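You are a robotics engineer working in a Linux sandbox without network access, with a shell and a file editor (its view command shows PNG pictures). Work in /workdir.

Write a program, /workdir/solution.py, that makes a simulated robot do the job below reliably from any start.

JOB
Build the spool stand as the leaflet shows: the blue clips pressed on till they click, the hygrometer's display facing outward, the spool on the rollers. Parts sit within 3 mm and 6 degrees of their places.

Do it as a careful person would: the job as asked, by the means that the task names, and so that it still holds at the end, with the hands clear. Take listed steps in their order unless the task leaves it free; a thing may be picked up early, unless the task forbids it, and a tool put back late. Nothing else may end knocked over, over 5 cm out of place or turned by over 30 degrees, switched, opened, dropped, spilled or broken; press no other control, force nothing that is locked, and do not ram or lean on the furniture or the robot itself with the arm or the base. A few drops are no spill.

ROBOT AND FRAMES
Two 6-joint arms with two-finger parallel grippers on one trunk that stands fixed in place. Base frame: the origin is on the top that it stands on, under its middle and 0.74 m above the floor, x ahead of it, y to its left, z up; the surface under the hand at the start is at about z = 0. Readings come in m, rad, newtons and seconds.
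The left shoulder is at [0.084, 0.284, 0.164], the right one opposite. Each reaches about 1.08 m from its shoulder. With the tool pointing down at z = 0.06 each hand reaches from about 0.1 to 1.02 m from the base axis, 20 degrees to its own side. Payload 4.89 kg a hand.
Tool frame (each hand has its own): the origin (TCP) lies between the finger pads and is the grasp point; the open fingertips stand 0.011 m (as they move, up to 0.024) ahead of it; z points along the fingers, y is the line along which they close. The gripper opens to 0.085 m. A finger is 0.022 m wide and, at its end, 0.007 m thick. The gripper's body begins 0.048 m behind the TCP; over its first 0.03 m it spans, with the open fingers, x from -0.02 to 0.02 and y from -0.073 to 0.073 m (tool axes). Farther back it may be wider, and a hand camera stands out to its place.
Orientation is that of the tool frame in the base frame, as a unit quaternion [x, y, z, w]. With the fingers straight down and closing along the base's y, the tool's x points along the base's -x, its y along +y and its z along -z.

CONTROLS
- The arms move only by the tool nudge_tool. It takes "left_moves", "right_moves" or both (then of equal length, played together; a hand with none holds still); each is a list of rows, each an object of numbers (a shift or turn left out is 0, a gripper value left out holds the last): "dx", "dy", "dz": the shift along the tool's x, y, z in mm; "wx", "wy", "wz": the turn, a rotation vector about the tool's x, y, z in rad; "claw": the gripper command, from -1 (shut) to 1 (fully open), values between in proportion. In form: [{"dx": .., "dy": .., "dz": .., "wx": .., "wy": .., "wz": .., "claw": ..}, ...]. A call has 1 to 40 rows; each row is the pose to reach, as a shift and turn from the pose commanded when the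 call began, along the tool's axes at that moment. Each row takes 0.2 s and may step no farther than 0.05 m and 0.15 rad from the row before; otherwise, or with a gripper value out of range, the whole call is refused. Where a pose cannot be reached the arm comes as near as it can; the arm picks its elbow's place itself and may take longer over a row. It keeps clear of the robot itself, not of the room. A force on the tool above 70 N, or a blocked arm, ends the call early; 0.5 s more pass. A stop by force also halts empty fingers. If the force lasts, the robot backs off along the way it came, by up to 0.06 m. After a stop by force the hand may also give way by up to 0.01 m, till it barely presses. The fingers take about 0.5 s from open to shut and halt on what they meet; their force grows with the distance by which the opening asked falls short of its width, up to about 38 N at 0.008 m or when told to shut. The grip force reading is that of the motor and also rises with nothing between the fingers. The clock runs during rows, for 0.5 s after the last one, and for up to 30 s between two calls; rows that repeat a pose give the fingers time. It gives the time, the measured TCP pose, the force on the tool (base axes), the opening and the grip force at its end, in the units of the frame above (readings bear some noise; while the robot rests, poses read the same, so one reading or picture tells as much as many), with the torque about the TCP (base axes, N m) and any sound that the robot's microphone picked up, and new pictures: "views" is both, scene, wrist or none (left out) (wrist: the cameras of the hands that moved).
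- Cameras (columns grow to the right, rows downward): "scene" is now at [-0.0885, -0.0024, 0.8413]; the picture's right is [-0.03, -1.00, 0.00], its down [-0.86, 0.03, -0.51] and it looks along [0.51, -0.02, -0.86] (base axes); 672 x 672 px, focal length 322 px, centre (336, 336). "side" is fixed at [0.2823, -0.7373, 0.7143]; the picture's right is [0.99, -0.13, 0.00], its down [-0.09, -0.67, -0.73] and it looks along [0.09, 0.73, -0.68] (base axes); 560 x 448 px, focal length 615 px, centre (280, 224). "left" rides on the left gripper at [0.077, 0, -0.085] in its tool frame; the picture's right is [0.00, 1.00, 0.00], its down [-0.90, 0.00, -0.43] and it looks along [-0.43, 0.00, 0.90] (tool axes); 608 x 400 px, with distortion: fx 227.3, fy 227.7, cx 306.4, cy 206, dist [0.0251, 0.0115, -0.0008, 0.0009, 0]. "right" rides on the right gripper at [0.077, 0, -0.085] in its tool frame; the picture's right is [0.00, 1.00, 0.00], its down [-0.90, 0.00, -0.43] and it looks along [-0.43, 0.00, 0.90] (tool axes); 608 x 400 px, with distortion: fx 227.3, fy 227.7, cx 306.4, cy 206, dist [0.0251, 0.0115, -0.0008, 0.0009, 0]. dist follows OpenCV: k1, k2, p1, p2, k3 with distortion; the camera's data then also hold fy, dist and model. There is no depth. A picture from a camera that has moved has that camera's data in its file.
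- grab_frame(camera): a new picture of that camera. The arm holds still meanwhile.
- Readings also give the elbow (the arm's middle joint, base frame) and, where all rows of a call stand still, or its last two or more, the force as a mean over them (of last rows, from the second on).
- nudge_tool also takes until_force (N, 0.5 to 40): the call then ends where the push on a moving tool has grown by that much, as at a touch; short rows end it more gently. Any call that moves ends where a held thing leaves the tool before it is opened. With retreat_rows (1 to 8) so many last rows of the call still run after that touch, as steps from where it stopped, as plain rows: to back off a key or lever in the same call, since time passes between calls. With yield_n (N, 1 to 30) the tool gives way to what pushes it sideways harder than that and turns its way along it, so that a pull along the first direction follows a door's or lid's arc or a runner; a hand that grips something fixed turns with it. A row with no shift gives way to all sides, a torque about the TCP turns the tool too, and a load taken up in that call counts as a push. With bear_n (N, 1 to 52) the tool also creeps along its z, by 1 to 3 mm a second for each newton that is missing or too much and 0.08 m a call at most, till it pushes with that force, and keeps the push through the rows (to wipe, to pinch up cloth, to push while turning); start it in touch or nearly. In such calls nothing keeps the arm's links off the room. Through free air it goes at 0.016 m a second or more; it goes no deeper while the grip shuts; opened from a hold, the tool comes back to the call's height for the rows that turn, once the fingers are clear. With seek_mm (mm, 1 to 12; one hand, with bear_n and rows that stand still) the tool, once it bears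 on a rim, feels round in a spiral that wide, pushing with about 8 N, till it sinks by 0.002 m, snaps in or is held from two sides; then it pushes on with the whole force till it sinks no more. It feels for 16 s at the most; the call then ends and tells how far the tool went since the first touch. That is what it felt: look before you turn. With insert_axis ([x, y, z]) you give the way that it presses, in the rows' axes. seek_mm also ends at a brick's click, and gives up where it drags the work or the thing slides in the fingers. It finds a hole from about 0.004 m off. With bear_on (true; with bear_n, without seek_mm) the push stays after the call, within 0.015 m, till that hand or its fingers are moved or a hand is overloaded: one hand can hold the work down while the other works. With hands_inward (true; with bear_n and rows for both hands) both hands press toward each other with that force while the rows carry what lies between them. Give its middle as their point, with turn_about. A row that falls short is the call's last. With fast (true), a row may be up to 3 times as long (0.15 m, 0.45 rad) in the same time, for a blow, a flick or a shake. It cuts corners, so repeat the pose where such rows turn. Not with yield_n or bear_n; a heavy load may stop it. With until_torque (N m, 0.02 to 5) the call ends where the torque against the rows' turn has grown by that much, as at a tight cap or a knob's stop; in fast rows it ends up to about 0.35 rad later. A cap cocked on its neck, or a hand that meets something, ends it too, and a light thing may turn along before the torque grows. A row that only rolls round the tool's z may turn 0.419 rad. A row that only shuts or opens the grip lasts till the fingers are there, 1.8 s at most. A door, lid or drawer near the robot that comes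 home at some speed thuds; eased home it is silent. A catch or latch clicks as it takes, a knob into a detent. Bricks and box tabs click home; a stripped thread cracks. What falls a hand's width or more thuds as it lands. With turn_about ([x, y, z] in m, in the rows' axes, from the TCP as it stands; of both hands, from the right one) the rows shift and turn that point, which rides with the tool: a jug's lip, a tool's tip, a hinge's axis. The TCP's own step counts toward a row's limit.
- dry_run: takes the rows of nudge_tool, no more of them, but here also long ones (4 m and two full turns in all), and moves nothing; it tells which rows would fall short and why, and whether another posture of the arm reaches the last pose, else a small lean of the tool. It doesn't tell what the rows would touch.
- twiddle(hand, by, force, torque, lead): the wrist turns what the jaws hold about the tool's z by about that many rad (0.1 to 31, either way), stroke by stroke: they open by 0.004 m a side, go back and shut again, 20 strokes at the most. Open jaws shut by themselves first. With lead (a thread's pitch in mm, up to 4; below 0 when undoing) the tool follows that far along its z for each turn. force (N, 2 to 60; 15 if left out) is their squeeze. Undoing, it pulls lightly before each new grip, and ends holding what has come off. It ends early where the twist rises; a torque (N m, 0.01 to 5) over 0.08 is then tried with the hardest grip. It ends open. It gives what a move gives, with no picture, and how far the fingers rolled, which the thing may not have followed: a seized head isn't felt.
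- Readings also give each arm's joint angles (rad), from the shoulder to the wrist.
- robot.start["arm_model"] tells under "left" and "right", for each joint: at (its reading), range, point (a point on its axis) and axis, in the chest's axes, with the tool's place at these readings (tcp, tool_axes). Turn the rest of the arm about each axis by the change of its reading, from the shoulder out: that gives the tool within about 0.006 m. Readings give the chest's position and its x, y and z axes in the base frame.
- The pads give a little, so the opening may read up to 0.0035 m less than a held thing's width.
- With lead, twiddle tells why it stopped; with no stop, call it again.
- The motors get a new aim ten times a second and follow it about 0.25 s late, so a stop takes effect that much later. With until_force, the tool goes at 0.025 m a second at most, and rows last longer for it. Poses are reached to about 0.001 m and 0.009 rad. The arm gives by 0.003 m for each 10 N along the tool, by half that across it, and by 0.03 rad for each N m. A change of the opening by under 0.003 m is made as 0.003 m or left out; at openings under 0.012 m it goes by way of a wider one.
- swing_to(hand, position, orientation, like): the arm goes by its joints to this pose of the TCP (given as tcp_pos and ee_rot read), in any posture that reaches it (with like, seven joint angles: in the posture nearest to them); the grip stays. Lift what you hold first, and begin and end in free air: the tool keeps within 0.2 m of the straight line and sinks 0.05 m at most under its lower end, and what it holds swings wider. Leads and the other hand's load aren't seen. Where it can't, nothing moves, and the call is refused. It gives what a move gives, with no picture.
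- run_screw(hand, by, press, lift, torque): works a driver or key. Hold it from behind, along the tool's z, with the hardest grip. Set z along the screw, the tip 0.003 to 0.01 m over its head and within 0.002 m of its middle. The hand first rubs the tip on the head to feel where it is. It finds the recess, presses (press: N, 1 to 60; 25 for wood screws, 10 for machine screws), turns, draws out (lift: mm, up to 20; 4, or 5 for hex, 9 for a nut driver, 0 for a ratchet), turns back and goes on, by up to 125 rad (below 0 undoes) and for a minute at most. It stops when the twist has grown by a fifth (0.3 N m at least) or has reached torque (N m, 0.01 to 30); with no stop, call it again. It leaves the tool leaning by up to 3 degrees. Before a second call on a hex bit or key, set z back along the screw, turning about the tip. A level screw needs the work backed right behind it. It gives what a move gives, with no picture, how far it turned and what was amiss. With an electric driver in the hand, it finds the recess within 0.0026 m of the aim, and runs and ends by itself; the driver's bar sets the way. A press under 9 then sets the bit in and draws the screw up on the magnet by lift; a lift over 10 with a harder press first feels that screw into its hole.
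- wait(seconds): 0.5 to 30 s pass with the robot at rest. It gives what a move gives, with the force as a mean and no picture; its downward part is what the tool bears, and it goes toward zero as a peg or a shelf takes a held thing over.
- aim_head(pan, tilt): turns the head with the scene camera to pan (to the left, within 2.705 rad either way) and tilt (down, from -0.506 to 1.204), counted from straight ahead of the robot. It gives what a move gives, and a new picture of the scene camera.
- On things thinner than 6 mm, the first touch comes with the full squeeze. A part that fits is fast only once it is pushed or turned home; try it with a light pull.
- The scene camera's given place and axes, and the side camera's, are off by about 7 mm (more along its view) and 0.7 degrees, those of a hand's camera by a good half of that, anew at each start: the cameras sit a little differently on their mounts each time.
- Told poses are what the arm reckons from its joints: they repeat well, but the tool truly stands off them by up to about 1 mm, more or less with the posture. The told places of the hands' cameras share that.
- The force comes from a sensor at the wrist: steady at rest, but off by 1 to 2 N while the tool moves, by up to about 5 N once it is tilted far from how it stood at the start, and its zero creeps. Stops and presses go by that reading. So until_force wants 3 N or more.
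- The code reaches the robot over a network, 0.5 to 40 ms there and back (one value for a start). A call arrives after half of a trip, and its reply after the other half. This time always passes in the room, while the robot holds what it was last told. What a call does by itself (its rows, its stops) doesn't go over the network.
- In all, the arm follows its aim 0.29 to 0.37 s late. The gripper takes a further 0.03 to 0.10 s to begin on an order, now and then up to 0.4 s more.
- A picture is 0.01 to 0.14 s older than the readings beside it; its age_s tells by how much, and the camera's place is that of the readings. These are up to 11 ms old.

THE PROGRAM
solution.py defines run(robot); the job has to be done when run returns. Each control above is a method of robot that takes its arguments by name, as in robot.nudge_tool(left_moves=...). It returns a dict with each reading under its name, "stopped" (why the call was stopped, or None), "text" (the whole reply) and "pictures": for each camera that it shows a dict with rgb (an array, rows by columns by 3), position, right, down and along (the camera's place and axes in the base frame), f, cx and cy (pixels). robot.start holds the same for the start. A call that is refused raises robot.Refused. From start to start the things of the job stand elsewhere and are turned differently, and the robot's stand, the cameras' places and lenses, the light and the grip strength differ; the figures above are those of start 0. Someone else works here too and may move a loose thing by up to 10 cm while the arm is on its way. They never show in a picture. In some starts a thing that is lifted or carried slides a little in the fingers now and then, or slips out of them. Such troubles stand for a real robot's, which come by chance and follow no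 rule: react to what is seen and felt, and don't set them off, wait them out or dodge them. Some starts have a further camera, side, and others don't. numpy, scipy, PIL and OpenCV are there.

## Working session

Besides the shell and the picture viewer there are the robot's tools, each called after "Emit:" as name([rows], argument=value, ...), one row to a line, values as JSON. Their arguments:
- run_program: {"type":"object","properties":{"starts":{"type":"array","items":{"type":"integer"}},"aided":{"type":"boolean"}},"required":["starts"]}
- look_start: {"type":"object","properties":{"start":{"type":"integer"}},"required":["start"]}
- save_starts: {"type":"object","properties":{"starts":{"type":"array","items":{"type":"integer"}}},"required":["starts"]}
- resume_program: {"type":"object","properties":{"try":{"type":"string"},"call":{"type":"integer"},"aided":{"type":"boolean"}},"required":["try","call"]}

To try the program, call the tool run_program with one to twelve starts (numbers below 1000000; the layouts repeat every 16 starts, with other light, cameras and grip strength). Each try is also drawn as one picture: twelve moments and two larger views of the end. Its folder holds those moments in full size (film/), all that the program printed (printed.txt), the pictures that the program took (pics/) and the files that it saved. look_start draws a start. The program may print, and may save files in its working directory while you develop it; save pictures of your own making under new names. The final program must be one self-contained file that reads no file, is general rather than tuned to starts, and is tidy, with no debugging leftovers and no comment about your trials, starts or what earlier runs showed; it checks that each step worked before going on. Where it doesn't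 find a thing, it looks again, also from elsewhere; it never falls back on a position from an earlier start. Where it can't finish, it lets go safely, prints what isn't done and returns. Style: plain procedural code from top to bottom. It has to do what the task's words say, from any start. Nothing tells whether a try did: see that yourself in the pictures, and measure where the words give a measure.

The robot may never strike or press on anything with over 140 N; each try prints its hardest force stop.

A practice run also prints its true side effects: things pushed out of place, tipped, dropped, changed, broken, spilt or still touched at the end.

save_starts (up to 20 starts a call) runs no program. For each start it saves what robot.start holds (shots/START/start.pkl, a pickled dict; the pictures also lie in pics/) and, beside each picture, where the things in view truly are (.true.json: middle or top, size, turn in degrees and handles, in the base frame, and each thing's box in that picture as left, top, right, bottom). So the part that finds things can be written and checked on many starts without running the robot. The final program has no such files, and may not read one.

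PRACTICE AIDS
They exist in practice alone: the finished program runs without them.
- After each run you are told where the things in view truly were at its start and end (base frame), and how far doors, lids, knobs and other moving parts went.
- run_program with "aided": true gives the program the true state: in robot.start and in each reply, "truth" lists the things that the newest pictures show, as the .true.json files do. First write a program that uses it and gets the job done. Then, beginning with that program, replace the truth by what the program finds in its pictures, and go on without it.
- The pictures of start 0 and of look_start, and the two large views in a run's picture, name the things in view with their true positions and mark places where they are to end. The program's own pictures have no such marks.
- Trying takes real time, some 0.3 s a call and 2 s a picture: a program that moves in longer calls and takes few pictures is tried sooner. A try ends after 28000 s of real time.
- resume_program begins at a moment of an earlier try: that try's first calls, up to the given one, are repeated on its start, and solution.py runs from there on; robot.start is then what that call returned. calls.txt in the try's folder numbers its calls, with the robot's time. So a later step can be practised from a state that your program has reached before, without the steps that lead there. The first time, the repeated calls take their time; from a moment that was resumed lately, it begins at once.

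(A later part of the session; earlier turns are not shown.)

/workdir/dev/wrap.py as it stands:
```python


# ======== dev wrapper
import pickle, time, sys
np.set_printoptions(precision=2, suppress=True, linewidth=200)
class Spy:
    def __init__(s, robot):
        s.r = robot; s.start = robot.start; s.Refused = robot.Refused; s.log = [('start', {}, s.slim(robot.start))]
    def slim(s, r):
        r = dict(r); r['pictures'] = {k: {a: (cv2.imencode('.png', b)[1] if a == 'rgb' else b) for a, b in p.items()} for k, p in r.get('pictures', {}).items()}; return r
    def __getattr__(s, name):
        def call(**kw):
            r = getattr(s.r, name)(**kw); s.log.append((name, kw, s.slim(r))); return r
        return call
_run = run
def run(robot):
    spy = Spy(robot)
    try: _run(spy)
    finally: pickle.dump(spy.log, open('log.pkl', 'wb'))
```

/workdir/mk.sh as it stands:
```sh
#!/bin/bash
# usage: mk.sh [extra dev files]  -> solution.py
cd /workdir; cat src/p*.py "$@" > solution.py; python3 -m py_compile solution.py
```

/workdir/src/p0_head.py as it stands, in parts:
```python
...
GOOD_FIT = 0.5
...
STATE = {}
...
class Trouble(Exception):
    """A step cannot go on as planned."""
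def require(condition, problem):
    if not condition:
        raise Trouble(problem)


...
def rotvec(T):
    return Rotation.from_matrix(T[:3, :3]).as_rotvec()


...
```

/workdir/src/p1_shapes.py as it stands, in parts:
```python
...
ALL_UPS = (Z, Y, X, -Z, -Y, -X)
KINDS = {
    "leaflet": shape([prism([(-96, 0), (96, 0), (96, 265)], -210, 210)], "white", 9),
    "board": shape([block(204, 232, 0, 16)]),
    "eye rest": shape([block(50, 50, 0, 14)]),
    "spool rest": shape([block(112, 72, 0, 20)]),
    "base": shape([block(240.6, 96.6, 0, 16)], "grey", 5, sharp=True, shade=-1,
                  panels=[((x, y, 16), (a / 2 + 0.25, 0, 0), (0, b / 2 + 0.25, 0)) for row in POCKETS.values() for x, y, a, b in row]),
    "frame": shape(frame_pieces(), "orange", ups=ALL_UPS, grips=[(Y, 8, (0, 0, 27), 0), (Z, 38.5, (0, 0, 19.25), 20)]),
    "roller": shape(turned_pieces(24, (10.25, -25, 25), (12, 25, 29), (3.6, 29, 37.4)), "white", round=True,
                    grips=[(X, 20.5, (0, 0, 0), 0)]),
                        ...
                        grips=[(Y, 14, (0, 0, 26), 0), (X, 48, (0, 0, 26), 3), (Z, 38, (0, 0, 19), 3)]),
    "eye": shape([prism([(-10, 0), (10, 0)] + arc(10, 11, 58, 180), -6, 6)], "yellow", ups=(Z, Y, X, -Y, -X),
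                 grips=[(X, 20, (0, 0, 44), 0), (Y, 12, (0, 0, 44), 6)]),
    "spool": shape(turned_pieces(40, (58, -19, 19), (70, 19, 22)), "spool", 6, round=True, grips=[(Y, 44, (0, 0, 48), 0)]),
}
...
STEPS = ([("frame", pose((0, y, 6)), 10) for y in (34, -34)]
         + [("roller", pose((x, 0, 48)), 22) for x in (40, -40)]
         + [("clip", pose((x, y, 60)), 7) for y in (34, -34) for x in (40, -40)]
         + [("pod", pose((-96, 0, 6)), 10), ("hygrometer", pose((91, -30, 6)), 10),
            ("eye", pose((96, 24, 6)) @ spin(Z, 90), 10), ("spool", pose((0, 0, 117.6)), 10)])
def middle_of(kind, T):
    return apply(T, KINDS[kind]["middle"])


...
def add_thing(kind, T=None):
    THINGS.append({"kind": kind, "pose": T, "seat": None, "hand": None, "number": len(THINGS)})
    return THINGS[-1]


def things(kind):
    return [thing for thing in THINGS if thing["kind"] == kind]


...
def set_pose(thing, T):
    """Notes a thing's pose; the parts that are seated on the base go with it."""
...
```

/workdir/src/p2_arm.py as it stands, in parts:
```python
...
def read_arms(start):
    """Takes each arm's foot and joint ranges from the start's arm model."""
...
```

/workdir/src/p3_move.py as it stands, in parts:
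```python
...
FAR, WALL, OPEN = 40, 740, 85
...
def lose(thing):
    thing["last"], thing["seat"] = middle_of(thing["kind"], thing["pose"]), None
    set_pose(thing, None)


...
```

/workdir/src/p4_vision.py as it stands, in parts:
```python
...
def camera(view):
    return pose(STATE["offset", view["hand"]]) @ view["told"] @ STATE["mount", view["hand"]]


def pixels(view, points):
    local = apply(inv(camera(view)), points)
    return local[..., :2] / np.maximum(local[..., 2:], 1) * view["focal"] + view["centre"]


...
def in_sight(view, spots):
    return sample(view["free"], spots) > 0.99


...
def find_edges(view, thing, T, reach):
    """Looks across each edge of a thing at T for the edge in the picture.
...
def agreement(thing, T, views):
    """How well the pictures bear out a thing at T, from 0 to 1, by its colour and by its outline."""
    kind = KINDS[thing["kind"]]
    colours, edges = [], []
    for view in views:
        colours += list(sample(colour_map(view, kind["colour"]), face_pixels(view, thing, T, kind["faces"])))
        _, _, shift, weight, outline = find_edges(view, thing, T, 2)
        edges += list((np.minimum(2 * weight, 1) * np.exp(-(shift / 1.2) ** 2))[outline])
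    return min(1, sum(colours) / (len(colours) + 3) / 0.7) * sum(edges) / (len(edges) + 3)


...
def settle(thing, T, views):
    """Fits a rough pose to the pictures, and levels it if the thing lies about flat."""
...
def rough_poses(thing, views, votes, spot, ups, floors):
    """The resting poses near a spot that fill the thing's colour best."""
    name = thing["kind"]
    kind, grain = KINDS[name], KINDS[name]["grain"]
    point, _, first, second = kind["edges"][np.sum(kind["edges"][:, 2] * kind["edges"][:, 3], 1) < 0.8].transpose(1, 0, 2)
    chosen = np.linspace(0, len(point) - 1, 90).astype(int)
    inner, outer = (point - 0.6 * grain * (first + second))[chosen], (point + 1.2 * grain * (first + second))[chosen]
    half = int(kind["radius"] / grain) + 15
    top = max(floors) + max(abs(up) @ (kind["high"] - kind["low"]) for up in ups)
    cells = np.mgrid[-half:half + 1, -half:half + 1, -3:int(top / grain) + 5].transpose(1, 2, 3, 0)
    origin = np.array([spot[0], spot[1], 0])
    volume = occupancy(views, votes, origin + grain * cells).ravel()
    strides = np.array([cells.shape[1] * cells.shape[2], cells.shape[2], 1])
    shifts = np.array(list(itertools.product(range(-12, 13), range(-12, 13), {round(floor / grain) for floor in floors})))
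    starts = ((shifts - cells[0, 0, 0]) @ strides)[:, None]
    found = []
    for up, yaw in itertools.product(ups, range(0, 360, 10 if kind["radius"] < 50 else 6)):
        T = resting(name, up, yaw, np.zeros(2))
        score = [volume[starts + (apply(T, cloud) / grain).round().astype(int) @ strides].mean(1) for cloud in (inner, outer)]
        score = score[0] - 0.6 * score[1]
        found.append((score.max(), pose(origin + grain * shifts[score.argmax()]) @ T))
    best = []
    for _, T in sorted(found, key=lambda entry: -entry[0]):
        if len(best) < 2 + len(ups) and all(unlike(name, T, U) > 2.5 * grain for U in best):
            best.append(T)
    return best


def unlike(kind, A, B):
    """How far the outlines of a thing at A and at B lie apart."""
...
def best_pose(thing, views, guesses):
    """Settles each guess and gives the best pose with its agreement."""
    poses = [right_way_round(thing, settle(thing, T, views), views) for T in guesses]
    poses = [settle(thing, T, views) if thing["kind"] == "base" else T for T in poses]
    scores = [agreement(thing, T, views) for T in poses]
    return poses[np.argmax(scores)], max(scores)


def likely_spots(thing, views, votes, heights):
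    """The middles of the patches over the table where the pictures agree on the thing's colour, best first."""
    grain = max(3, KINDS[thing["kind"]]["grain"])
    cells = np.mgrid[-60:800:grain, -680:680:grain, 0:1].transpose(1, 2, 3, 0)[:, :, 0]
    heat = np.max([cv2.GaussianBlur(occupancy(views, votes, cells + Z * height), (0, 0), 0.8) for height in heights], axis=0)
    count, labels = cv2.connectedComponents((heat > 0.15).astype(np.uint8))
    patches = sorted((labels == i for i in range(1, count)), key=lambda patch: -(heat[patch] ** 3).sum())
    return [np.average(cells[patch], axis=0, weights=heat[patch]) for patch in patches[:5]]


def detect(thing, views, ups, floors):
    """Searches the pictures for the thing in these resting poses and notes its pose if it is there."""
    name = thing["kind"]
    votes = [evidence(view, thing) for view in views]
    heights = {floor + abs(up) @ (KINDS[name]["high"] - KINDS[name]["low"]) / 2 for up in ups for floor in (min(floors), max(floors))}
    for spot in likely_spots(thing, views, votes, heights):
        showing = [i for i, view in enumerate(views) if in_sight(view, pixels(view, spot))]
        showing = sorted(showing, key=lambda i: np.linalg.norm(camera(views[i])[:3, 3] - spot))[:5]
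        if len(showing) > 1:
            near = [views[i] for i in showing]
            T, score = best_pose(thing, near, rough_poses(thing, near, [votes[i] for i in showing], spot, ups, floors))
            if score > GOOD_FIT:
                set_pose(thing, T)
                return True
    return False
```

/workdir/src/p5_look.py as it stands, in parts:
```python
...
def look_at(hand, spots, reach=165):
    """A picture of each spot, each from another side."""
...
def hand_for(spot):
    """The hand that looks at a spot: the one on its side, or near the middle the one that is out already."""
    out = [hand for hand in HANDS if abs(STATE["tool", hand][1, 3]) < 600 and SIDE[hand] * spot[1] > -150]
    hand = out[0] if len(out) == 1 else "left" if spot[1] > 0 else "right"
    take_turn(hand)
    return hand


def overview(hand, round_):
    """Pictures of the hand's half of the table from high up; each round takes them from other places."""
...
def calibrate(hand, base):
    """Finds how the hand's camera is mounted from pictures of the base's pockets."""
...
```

View /workdir/pics/a.png

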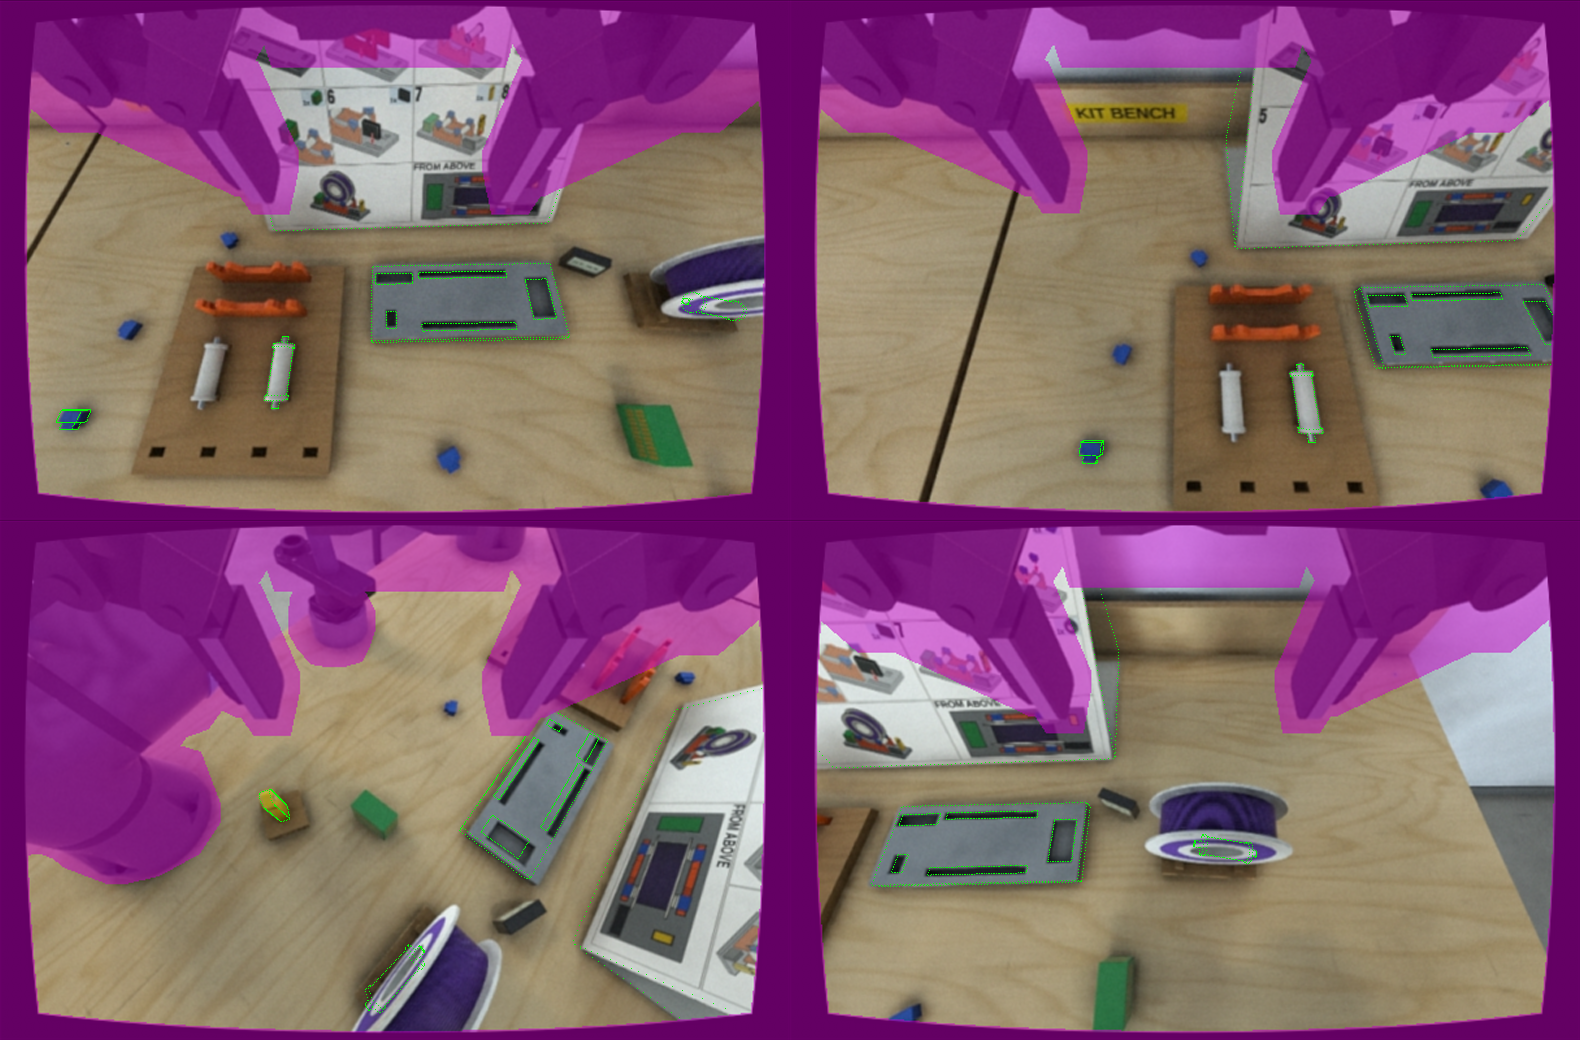

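```bash
cd /workdir; python3 - <<'E'
s=open('src/p1_shapes.py').read()
s=s.replace("(96, 0), (96, 265)]","(96, 0), (39, 265)]")
open('src/p1_shapes.py','w').write(s)
s=open('src/p4_vision.py').read()
s=s.replace('''        _, _, shift, weight, outline = find_edges(view, thing, T, 2)
        edges += list((np.minimum(2 * weight, 1) * np.exp(-(shift / 1.2) ** 2))[outline])
''','''        reach, slack = (2, 1.2) if ("calibrated", view["hand"]) in STATE else (8, 6)
        _, _, shift, weight, outline = find_edges(view, thing, T, reach)
        edges += list((np.minimum(2 * weight, 1) * np.exp(-(shift / slack) ** 2))[outline])
''')
a=s.index("    for spot in likely_spots(thing")
s=s[:a]+'''    found = []
    for spot in likely_spots(thing, views, votes, heights):
        showing = [i for i, view in enumerate(views) if in_sight(view, pixels(view, spot))]
        showing = sorted(showing, key=lambda i: np.linalg.norm(camera(views[i])[:3, 3] - spot))[:5]
        if len(showing) > 1:
            near = [views[i] for i in showing]
            found.append(best_pose(thing, near, rough_poses(thing, near, [votes[i] for i in showing], spot, ups, floors)))
    T, score = max(found, key=lambda entry: entry[1], default=(None, 0))
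    if score > GOOD_FIT:
        set_pose(thing, T)
    return score > GOOD_FIT


'''
s=s.replace("np.mgrid[-60:800:grain, -680:680:grain, 0:1]","np.mgrid[-60:WALL:grain, -650:650:grain, 0:1]")
open('src/p4_vision.py','w').write(s)
s=open('src/p5_look.py').read()
s+='''def find_all(wanted, views):
    """Finds things as they are laid out at the start, and takes more pictures while any is missing."""
    for round_ in range(1, 5):
        for thing in wanted:
            kind = KINDS[thing["kind"]]
            if thing["pose"] is None and not detect(thing, views, kind["ups"][:1], [kind.get("stands", 0)]) and round_ > 1:
                detect(thing, views, kind["ups"], range(0, 21, 4))
        missing = [thing["kind"] for thing in wanted if thing["pose"] is None]
        if not missing:
            return
        views[:] = overview(hand_for(X), round_) + overview(hand_for(Y) and "left", round_)
    raise Trouble("could not find: " + ", ".join(missing))


def survey():
    """Finds everything on the table and calibrates both hand cameras on the way."""
    views = overview("left", 0) + overview("right", 0)
    find_all([add_thing(kind) for kind in ("leaflet", "spool", "base")], views)
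    base = things("base")[0]
    for hand in ("right", "left"):
        for round_ in range(1, 4):
            if calibrate(hand, base):
                break
            lose(base)
            views[:] = overview("left", round_) + overview("right", round_)
            find_all([base], views)
        require(("calibrated", hand) in STATE, f"the {hand} camera could not be calibrated on the base")
    for thing in things("leaflet") + things("spool"):
        set_pose(thing, settle(thing, thing["pose"], views))
    find_all([add_thing(kind) for kind, _, _ in STEPS[:-1]], views)


'''
s=s.replace('''overview(hand_for(X), round_) + overview(hand_for(Y) and "left", round_)''','''overview("left", round_) + overview("right", round_)''')
open('src/p5_look.py','w').write(s)
s=open('src/p1_shapes.py').read()
s=s.replace('"orange", ups=ALL_UPS,','"orange", ups=ALL_UPS, stands=6,').replace('"white", round=True,','"white", round=True, stands=14,').replace('ups=(Z, Y, X, -Y, -X),','ups=(Z, Y, X, -Y, -X), stands=6,').replace('"spool", 6, round=True, grips','"spool", 6, round=True, stands=14,\n                   grips')
open('src/p1_shapes.py','w').write(s)
E
cat > dev/e10.py <<'E'
def run(robot):
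    STATE["robot"]=robot; read_arms(robot.start)
    try: survey()
    except Trouble as e: print('TROUBLE',e)
    for t in things('clip')+things('hygrometer')+things('frame')[:1]+things('roller')[:1]+things('eye')+things('pod'):
        if t['pose'] is not None:
            p=middle_of(t['kind'],t['pose']); v=look_at(hand_for(p),[p,p])
            if len(v)<2: print('few views',t['kind'],p)
E
cat >> dev/wrap.py <<'E'
LOG = []
def fmt(T): return str(np.r_[T[:3, 3], Rotation.from_matrix(T[:3, :3]).as_euler('ZYX', degrees=True)].round(1))
def say(*a):
    with open('dev.txt', 'a') as f: print(len(STATE['robot'].log) - 1, *a, file=f)
def spy_on(name, after):
    f = globals()[name]
    def g(*a, **k):
        r = f(*a, **k); after(r, *a, **k); return r
    globals()[name] = g
spy_on('best_pose', lambda r, th, v, g: say('   best', th['kind'], len(v), fmt(r[0]), round(r[1], 2)))
spy_on('calibrate', lambda r, h, b: say('calib', h, bool(r), STATE['mount', h][:3, 3], np.degrees(rotvec(STATE['mount', h])), STATE['offset', h], fmt(b['pose'])))
E
./mk.sh dev/e10.py dev/wrap.py
```

```text
(no output)
```

Emit:
run_program(starts=[0,1,2], aided=true)

```text
start 0: the program ran to its end; ended at 244 s after 152 calls; force stops 0; side effects: none; picture: runs/015_start0/film.png
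truly, at the start (base frame, m): stand base middle [0.436, -0.057, 0.008], turned 91.0 degrees; orange side frame middle [0.417, 0.205, 0.033], turned -90.0 degrees; white roller middle [0.347, 0.244, 0.026], turned -90.0 degrees; orange side frame middle [0.463, 0.205, 0.033], turned -90.0 degrees; white roller middle [0.347, 0.164, 0.026], turned -90.0 degrees; green desiccant pod middle [0.288, -0.234, 0.022], turned -89.0 degrees; black hygrometer middle [0.484, -0.22, 0.019], turned -113.0 degrees; yellow filament eye middle [0.194, -0.305, 0.04], turned -119.0 degrees; small sample spool middle [0.432, -0.335, 0.084], turned -93.0 degrees; blue axle clip middle [0.298, 0.396, 0.006], turned 85.0 degrees; blue axle clip middle [0.398, 0.372, 0.006], turned -22.0 degrees; blue axle clip middle [0.261, -0.024, 0.006], turned 116.0 degrees; blue axle clip middle [0.526, 0.273, 0.006], turned -144.0 degrees; leaflet middle [0.645, 0.013, 0.133], turned -88.0 degrees; spool rest middle [0.432, -0.333, 0.01], turned -93.0 degrees; parts board middle [0.365, 0.205, 0.009], turned -90.0 degrees
truly, at the end (base frame, m): stand base middle [0.436, -0.057, 0.008], turned 91.0 degrees; orange side frame middle [0.417, 0.205, 0.033], turned -90.0 degrees; white roller middle [0.347, 0.244, 0.026], turned -90.0 degrees; orange side frame middle [0.463, 0.205, 0.033], turned -90.0 degrees; white roller middle [0.347, 0.164, 0.026], turned -90.0 degrees; green desiccant pod middle [0.288, -0.234, 0.022], turned -89.0 degrees; black hygrometer middle [0.484, -0.22, 0.019], turned -113.0 degrees; yellow filament eye middle [0.194, -0.305, 0.04], turned -119.0 degrees; small sample spool middle [0.432, -0.335, 0.084], turned -93.0 degrees; blue axle clip middle [0.298, 0.396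, 0.006], turned 85.0 degrees; blue axle clip middle [0.398, 0.372, 0.006], turned -22.0 degrees; blue axle clip middle [0.261, -0.024, 0.006], turned 116.0 degrees; blue axle clip middle [0.526, 0.273, 0.006], turned -144.0 degrees; guide rest middle [0.194, -0.305, 0.007], turned -119.0 degrees; spool rest middle [0.432, -0.333, 0.01], turned -93.0 degrees; leaflet middle [0.645, 0.013, 0.133], turned -88.0 degrees

start 1: the program ran to its end; ended at 264 s after 175 calls; force stops 0; side effects: none; picture: runs/015_start1/film.png
truly, at the start (base frame, m): stand base middle [0.398, -0.025, 0.008], turned -153.0 degrees; orange side frame middle [0.417, 0.205, 0.033], turned -90.0 degrees; white roller middle [0.347, 0.244, 0.026], turned -90.0 degrees; orange side frame middle [0.463, 0.205, 0.033], turned -90.0 degrees; white roller middle [0.347, 0.164, 0.026], turned -90.0 degrees; green desiccant pod middle [0.195, -0.49, 0.022], turned -13.0 degrees; black hygrometer middle [0.123, -0.115, 0.019], turned -154.0 degrees; yellow filament eye middle [0.28, -0.394, 0.04], turned -113.0 degrees; small sample spool middle [0.351, -0.229, 0.084], turned -96.0 degrees; blue axle clip middle [0.5, 0.302, 0.006], turned 84.0 degrees; blue axle clip middle [0.208, -0.034, 0.006], turned -98.0 degrees; blue axle clip middle [0.183, 0.226, 0.006], turned 74.0 degrees; blue axle clip middle [0.141, -0.052, 0.006], turned -178.0 degrees; leaflet middle [0.658, -0.031, 0.133], turned -90.0 degrees; parts board middle [0.365, 0.205, 0.009], turned -90.0 degrees; spool rest middle [0.351, -0.227, 0.01], turned -96.0 degrees
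truly, at the end (base frame, m): stand base middle [0.398, -0.025, 0.008], turned -153.0 degrees; orange side frame middle [0.417, 0.205, 0.033], turned -90.0 degrees; white roller middle [0.347, 0.244, 0.026], turned -90.0 degrees; orange side frame middle [0.463, 0.205, 0.033], turned -90.0 degrees; white roller middle [0.347, 0.164, 0.026], turned -90.0 degrees; green desiccant pod middle [0.195, -0.49, 0.022], turned -13.0 degrees; black hygrometer middle [0.123, -0.115, 0.019], turned -154.0 degrees; yellow filament eye middle [0.28, -0.394, 0.04], turned -113.0 degrees; small sample spool middle [0.351, -0.229, 0.084], turned -96.0 degrees; blue axle clip middle [0.5, 0.302, 0.006], turned 84.0 degrees; blue axle clip middle [0.208, -0.034, 0.006], turned -98.0 degrees; blue axle clip middle [0.183, 0.226, 0.006], turned 74.0 degrees; blue axle clip middle [0.141, -0.052, 0.006], turned -178.0 degrees; guide rest middle [0.28, -0.394, 0.007], turned -113.0 degrees; spool rest middle [0.351, -0.227, 0.01], turned -96.0 degrees
few views hygrometer [ 134.95 -435.18   21.65]

start 2: the program ran to its end; ended at 457 s after 268 calls; force stops 0; side effects: none; picture: runs/015_start2/film.png
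truly, at the start (base frame, m): stand base middle [0.253, -0.057, 0.008], turned 164.0 degrees; orange side frame middle [0.421, 0.152, 0.033], turned -91.0 degrees; white roller middle [0.352, 0.192, 0.026], turned -91.0 degrees; orange side frame middle [0.467, 0.151, 0.033], turned -91.0 degrees; white roller middle [0.35, 0.112, 0.026], turned -91.0 degrees; green desiccant pod middle [0.317, -0.217, 0.022], turned -108.0 degrees; black hygrometer middle [0.153, -0.18, 0.019], turned 58.0 degrees; yellow filament eye middle [0.244, -0.388, 0.04], turned -108.0 degrees; small sample spool middle [0.422, -0.35, 0.084], turned -98.0 degrees; blue axle clip middle [0.093, 0.054, 0.006], turned 114.0 degrees; blue axle clip middle [0.424, 0.288, 0.006], turned -142.0 degrees; blue axle clip middle [0.195, 0.261, 0.006], turned -54.0 degrees; blue axle clip middle [0.19, 0.081, 0.006], turned 33.0 degrees; leaflet middle [0.617, 0.005, 0.133], turned -88.0 degrees; spool rest middle [0.422, -0.348, 0.01], turned -98.0 degrees; parts board middle [0.369, 0.153, 0.009], turned -91.0 degrees
truly, at the end (base frame, m): stand base middle [0.253, -0.057, 0.008], turned 164.0 degrees; orange side frame middle [0.421, 0.152, 0.033], turned -91.0 degrees; white roller middle [0.352, 0.192, 0.026], turned -91.0 degrees; orange side frame middle [0.467, 0.151, 0.033], turned -91.0 degrees; white roller middle [0.35, 0.112, 0.026], turned -91.0 degrees; green desiccant pod middle [0.317, -0.217, 0.022], turned -108.0 degrees; black hygrometer middle [0.153, -0.18, 0.019], turned 58.0 degrees; yellow filament eye middle [0.244, -0.388, 0.04], turned -108.0 degrees; small sample spool middle [0.422, -0.35, 0.084], turned -98.0 degrees; blue axle clip middle [0.093, 0.054, 0.006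], turned 114.0 degrees; blue axle clip middle [0.424, 0.288, 0.006], turned -142.0 degrees; blue axle clip middle [0.195, 0.261, 0.006], turned -54.0 degrees; blue axle clip middle [0.19, 0.081, 0.006], turned 33.0 degrees; spool rest middle [0.422, -0.348, 0.01], turned -98.0 degrees; guide rest middle [0.244, -0.388, 0.007], turned -108.0 degrees; leaflet middle [0.617, 0.005, 0.133], turned -88.0 degrees
TROUBLE could not find: roller, roller, clip, clip, clip, clip
few views hygrometer [ 114.07 -450.07   19.55]
```

```bash
cd /workdir && ls -la . src dev && wc -l src/*.py
```

```text
.:
total 100
drwxr-xr-x  9 agent agent  4096 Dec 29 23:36 .
drwxr-xr-x 22 root  root   4096 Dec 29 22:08 ..
drwxr-xr-x  2 agent agent  4096 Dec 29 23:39 __pycache__
drwxr-xr-x  2 agent agent  4096 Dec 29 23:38 dev
-rwxr-xr-x  1 agent agent   142 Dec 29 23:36 mk.sh
drwxr-xr-x  2 agent agent  4096 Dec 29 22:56 pics
drwxr-xr-x 19 agent agent  4096 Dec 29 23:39 runs
drwxr-xr-x 18 agent agent  4096 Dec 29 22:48 shots
-rw-r--r--  1 agent agent 50491 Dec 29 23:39 solution.py
drwxr-xr-x  2 agent agent  4096 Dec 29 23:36 src
drwxr-xr-x  3 agent agent  4096 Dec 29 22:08 start0
-rw-r--r--  1 agent agent   584 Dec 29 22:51 tt.py

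dev:
total 120
drwxr-xr-x 2 agent agent 4096 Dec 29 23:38 .
drwxr-xr-x 9 agent agent 4096 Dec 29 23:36 ..
-rw-r--r-- 1 agent agent  256 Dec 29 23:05 C0.npy
-rw-r--r-- 1 agent agent  256 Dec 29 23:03 C0left.npy
-rw-r--r-- 1 agent agent 2254 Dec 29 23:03 cal0.py
-rw-r--r-- 1 agent agent 2953 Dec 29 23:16 cal1.py
-rw-r--r-- 1 agent agent 1961 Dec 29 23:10 col.py
-rw-r--r-- 1 agent agent 1173 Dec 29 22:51 e1.py
-rw-r--r-- 1 agent agent  411 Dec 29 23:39 e10.py
-rw-r--r-- 1 agent agent  535 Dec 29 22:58 e2.py
-rw-r--r-- 1 agent agent 2728 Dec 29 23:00 e3.py
-rw-r--r-- 1 agent agent 1185 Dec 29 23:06 e4.py
-rw-r--r-- 1 agent agent  716 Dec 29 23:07 e5.py
-rw-r--r-- 1 agent agent 1726 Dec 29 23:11 e6.py
-rw-r--r-- 1 agent agent  935 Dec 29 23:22 e7.py
-rw-r--r-- 1 agent agent  509 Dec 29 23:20 e8.py
-rw-r--r-- 1 agent agent 1330 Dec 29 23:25 e9.py
-rw-r--r-- 1 agent agent 5578 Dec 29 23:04 fit0.py
-rw-r--r-- 1 agent agent 1410 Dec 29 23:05 fit1.py
-rw-r--r-- 1 agent agent 3439 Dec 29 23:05 fit2.py
-rw-r--r-- 1 agent agent 1913 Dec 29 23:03 geo.py
-rw-r--r-- 1 agent agent 1104 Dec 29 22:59 k0.py
-rw-r--r-- 1 agent agent 2956 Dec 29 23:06 lib0.py
-rw-r--r-- 1 agent agent 2491 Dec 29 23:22 lib1.py
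-rw-r--r-- 1 agent agent  818 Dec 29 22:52 mont.py
-rw-r--r-- 1 agent agent  996 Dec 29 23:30 r1.py
-rw-r--r-- 1 agent agent 2050 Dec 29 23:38 rp.py
-rw-r--r-- 1 agent agent 2593 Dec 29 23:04 shp.py
-rw-r--r-- 1 agent agent 1373 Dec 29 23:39 wrap.py

src:
total 68
drwxr-xr-x 2 agent agent  4096 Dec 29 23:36 .
drwxr-xr-x 9 agent agent  4096 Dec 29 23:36 ..
-rw-r--r-- 1 agent agent  2143 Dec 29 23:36 p0_head.py
-rw-r--r-- 1 agent agent  8853 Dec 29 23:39 p1_shapes.py
-rw-r--r-- 1 agent agent  6130 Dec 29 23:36 p2_arm.py
-rw-r--r-- 1 agent agent  7949 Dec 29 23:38 p3_move.py
-rw-r--r-- 1 agent agent 18406 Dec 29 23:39 p4_vision.py
-rw-r--r-- 1 agent agent  5226 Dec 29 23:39 p5_look.py
   93 src/p0_head.py
  183 src/p1_shapes.py
  128 src/p2_arm.py
  171 src/p3_move.py
  334 src/p4_vision.py
  106 src/p5_look.py
 1015 total
```

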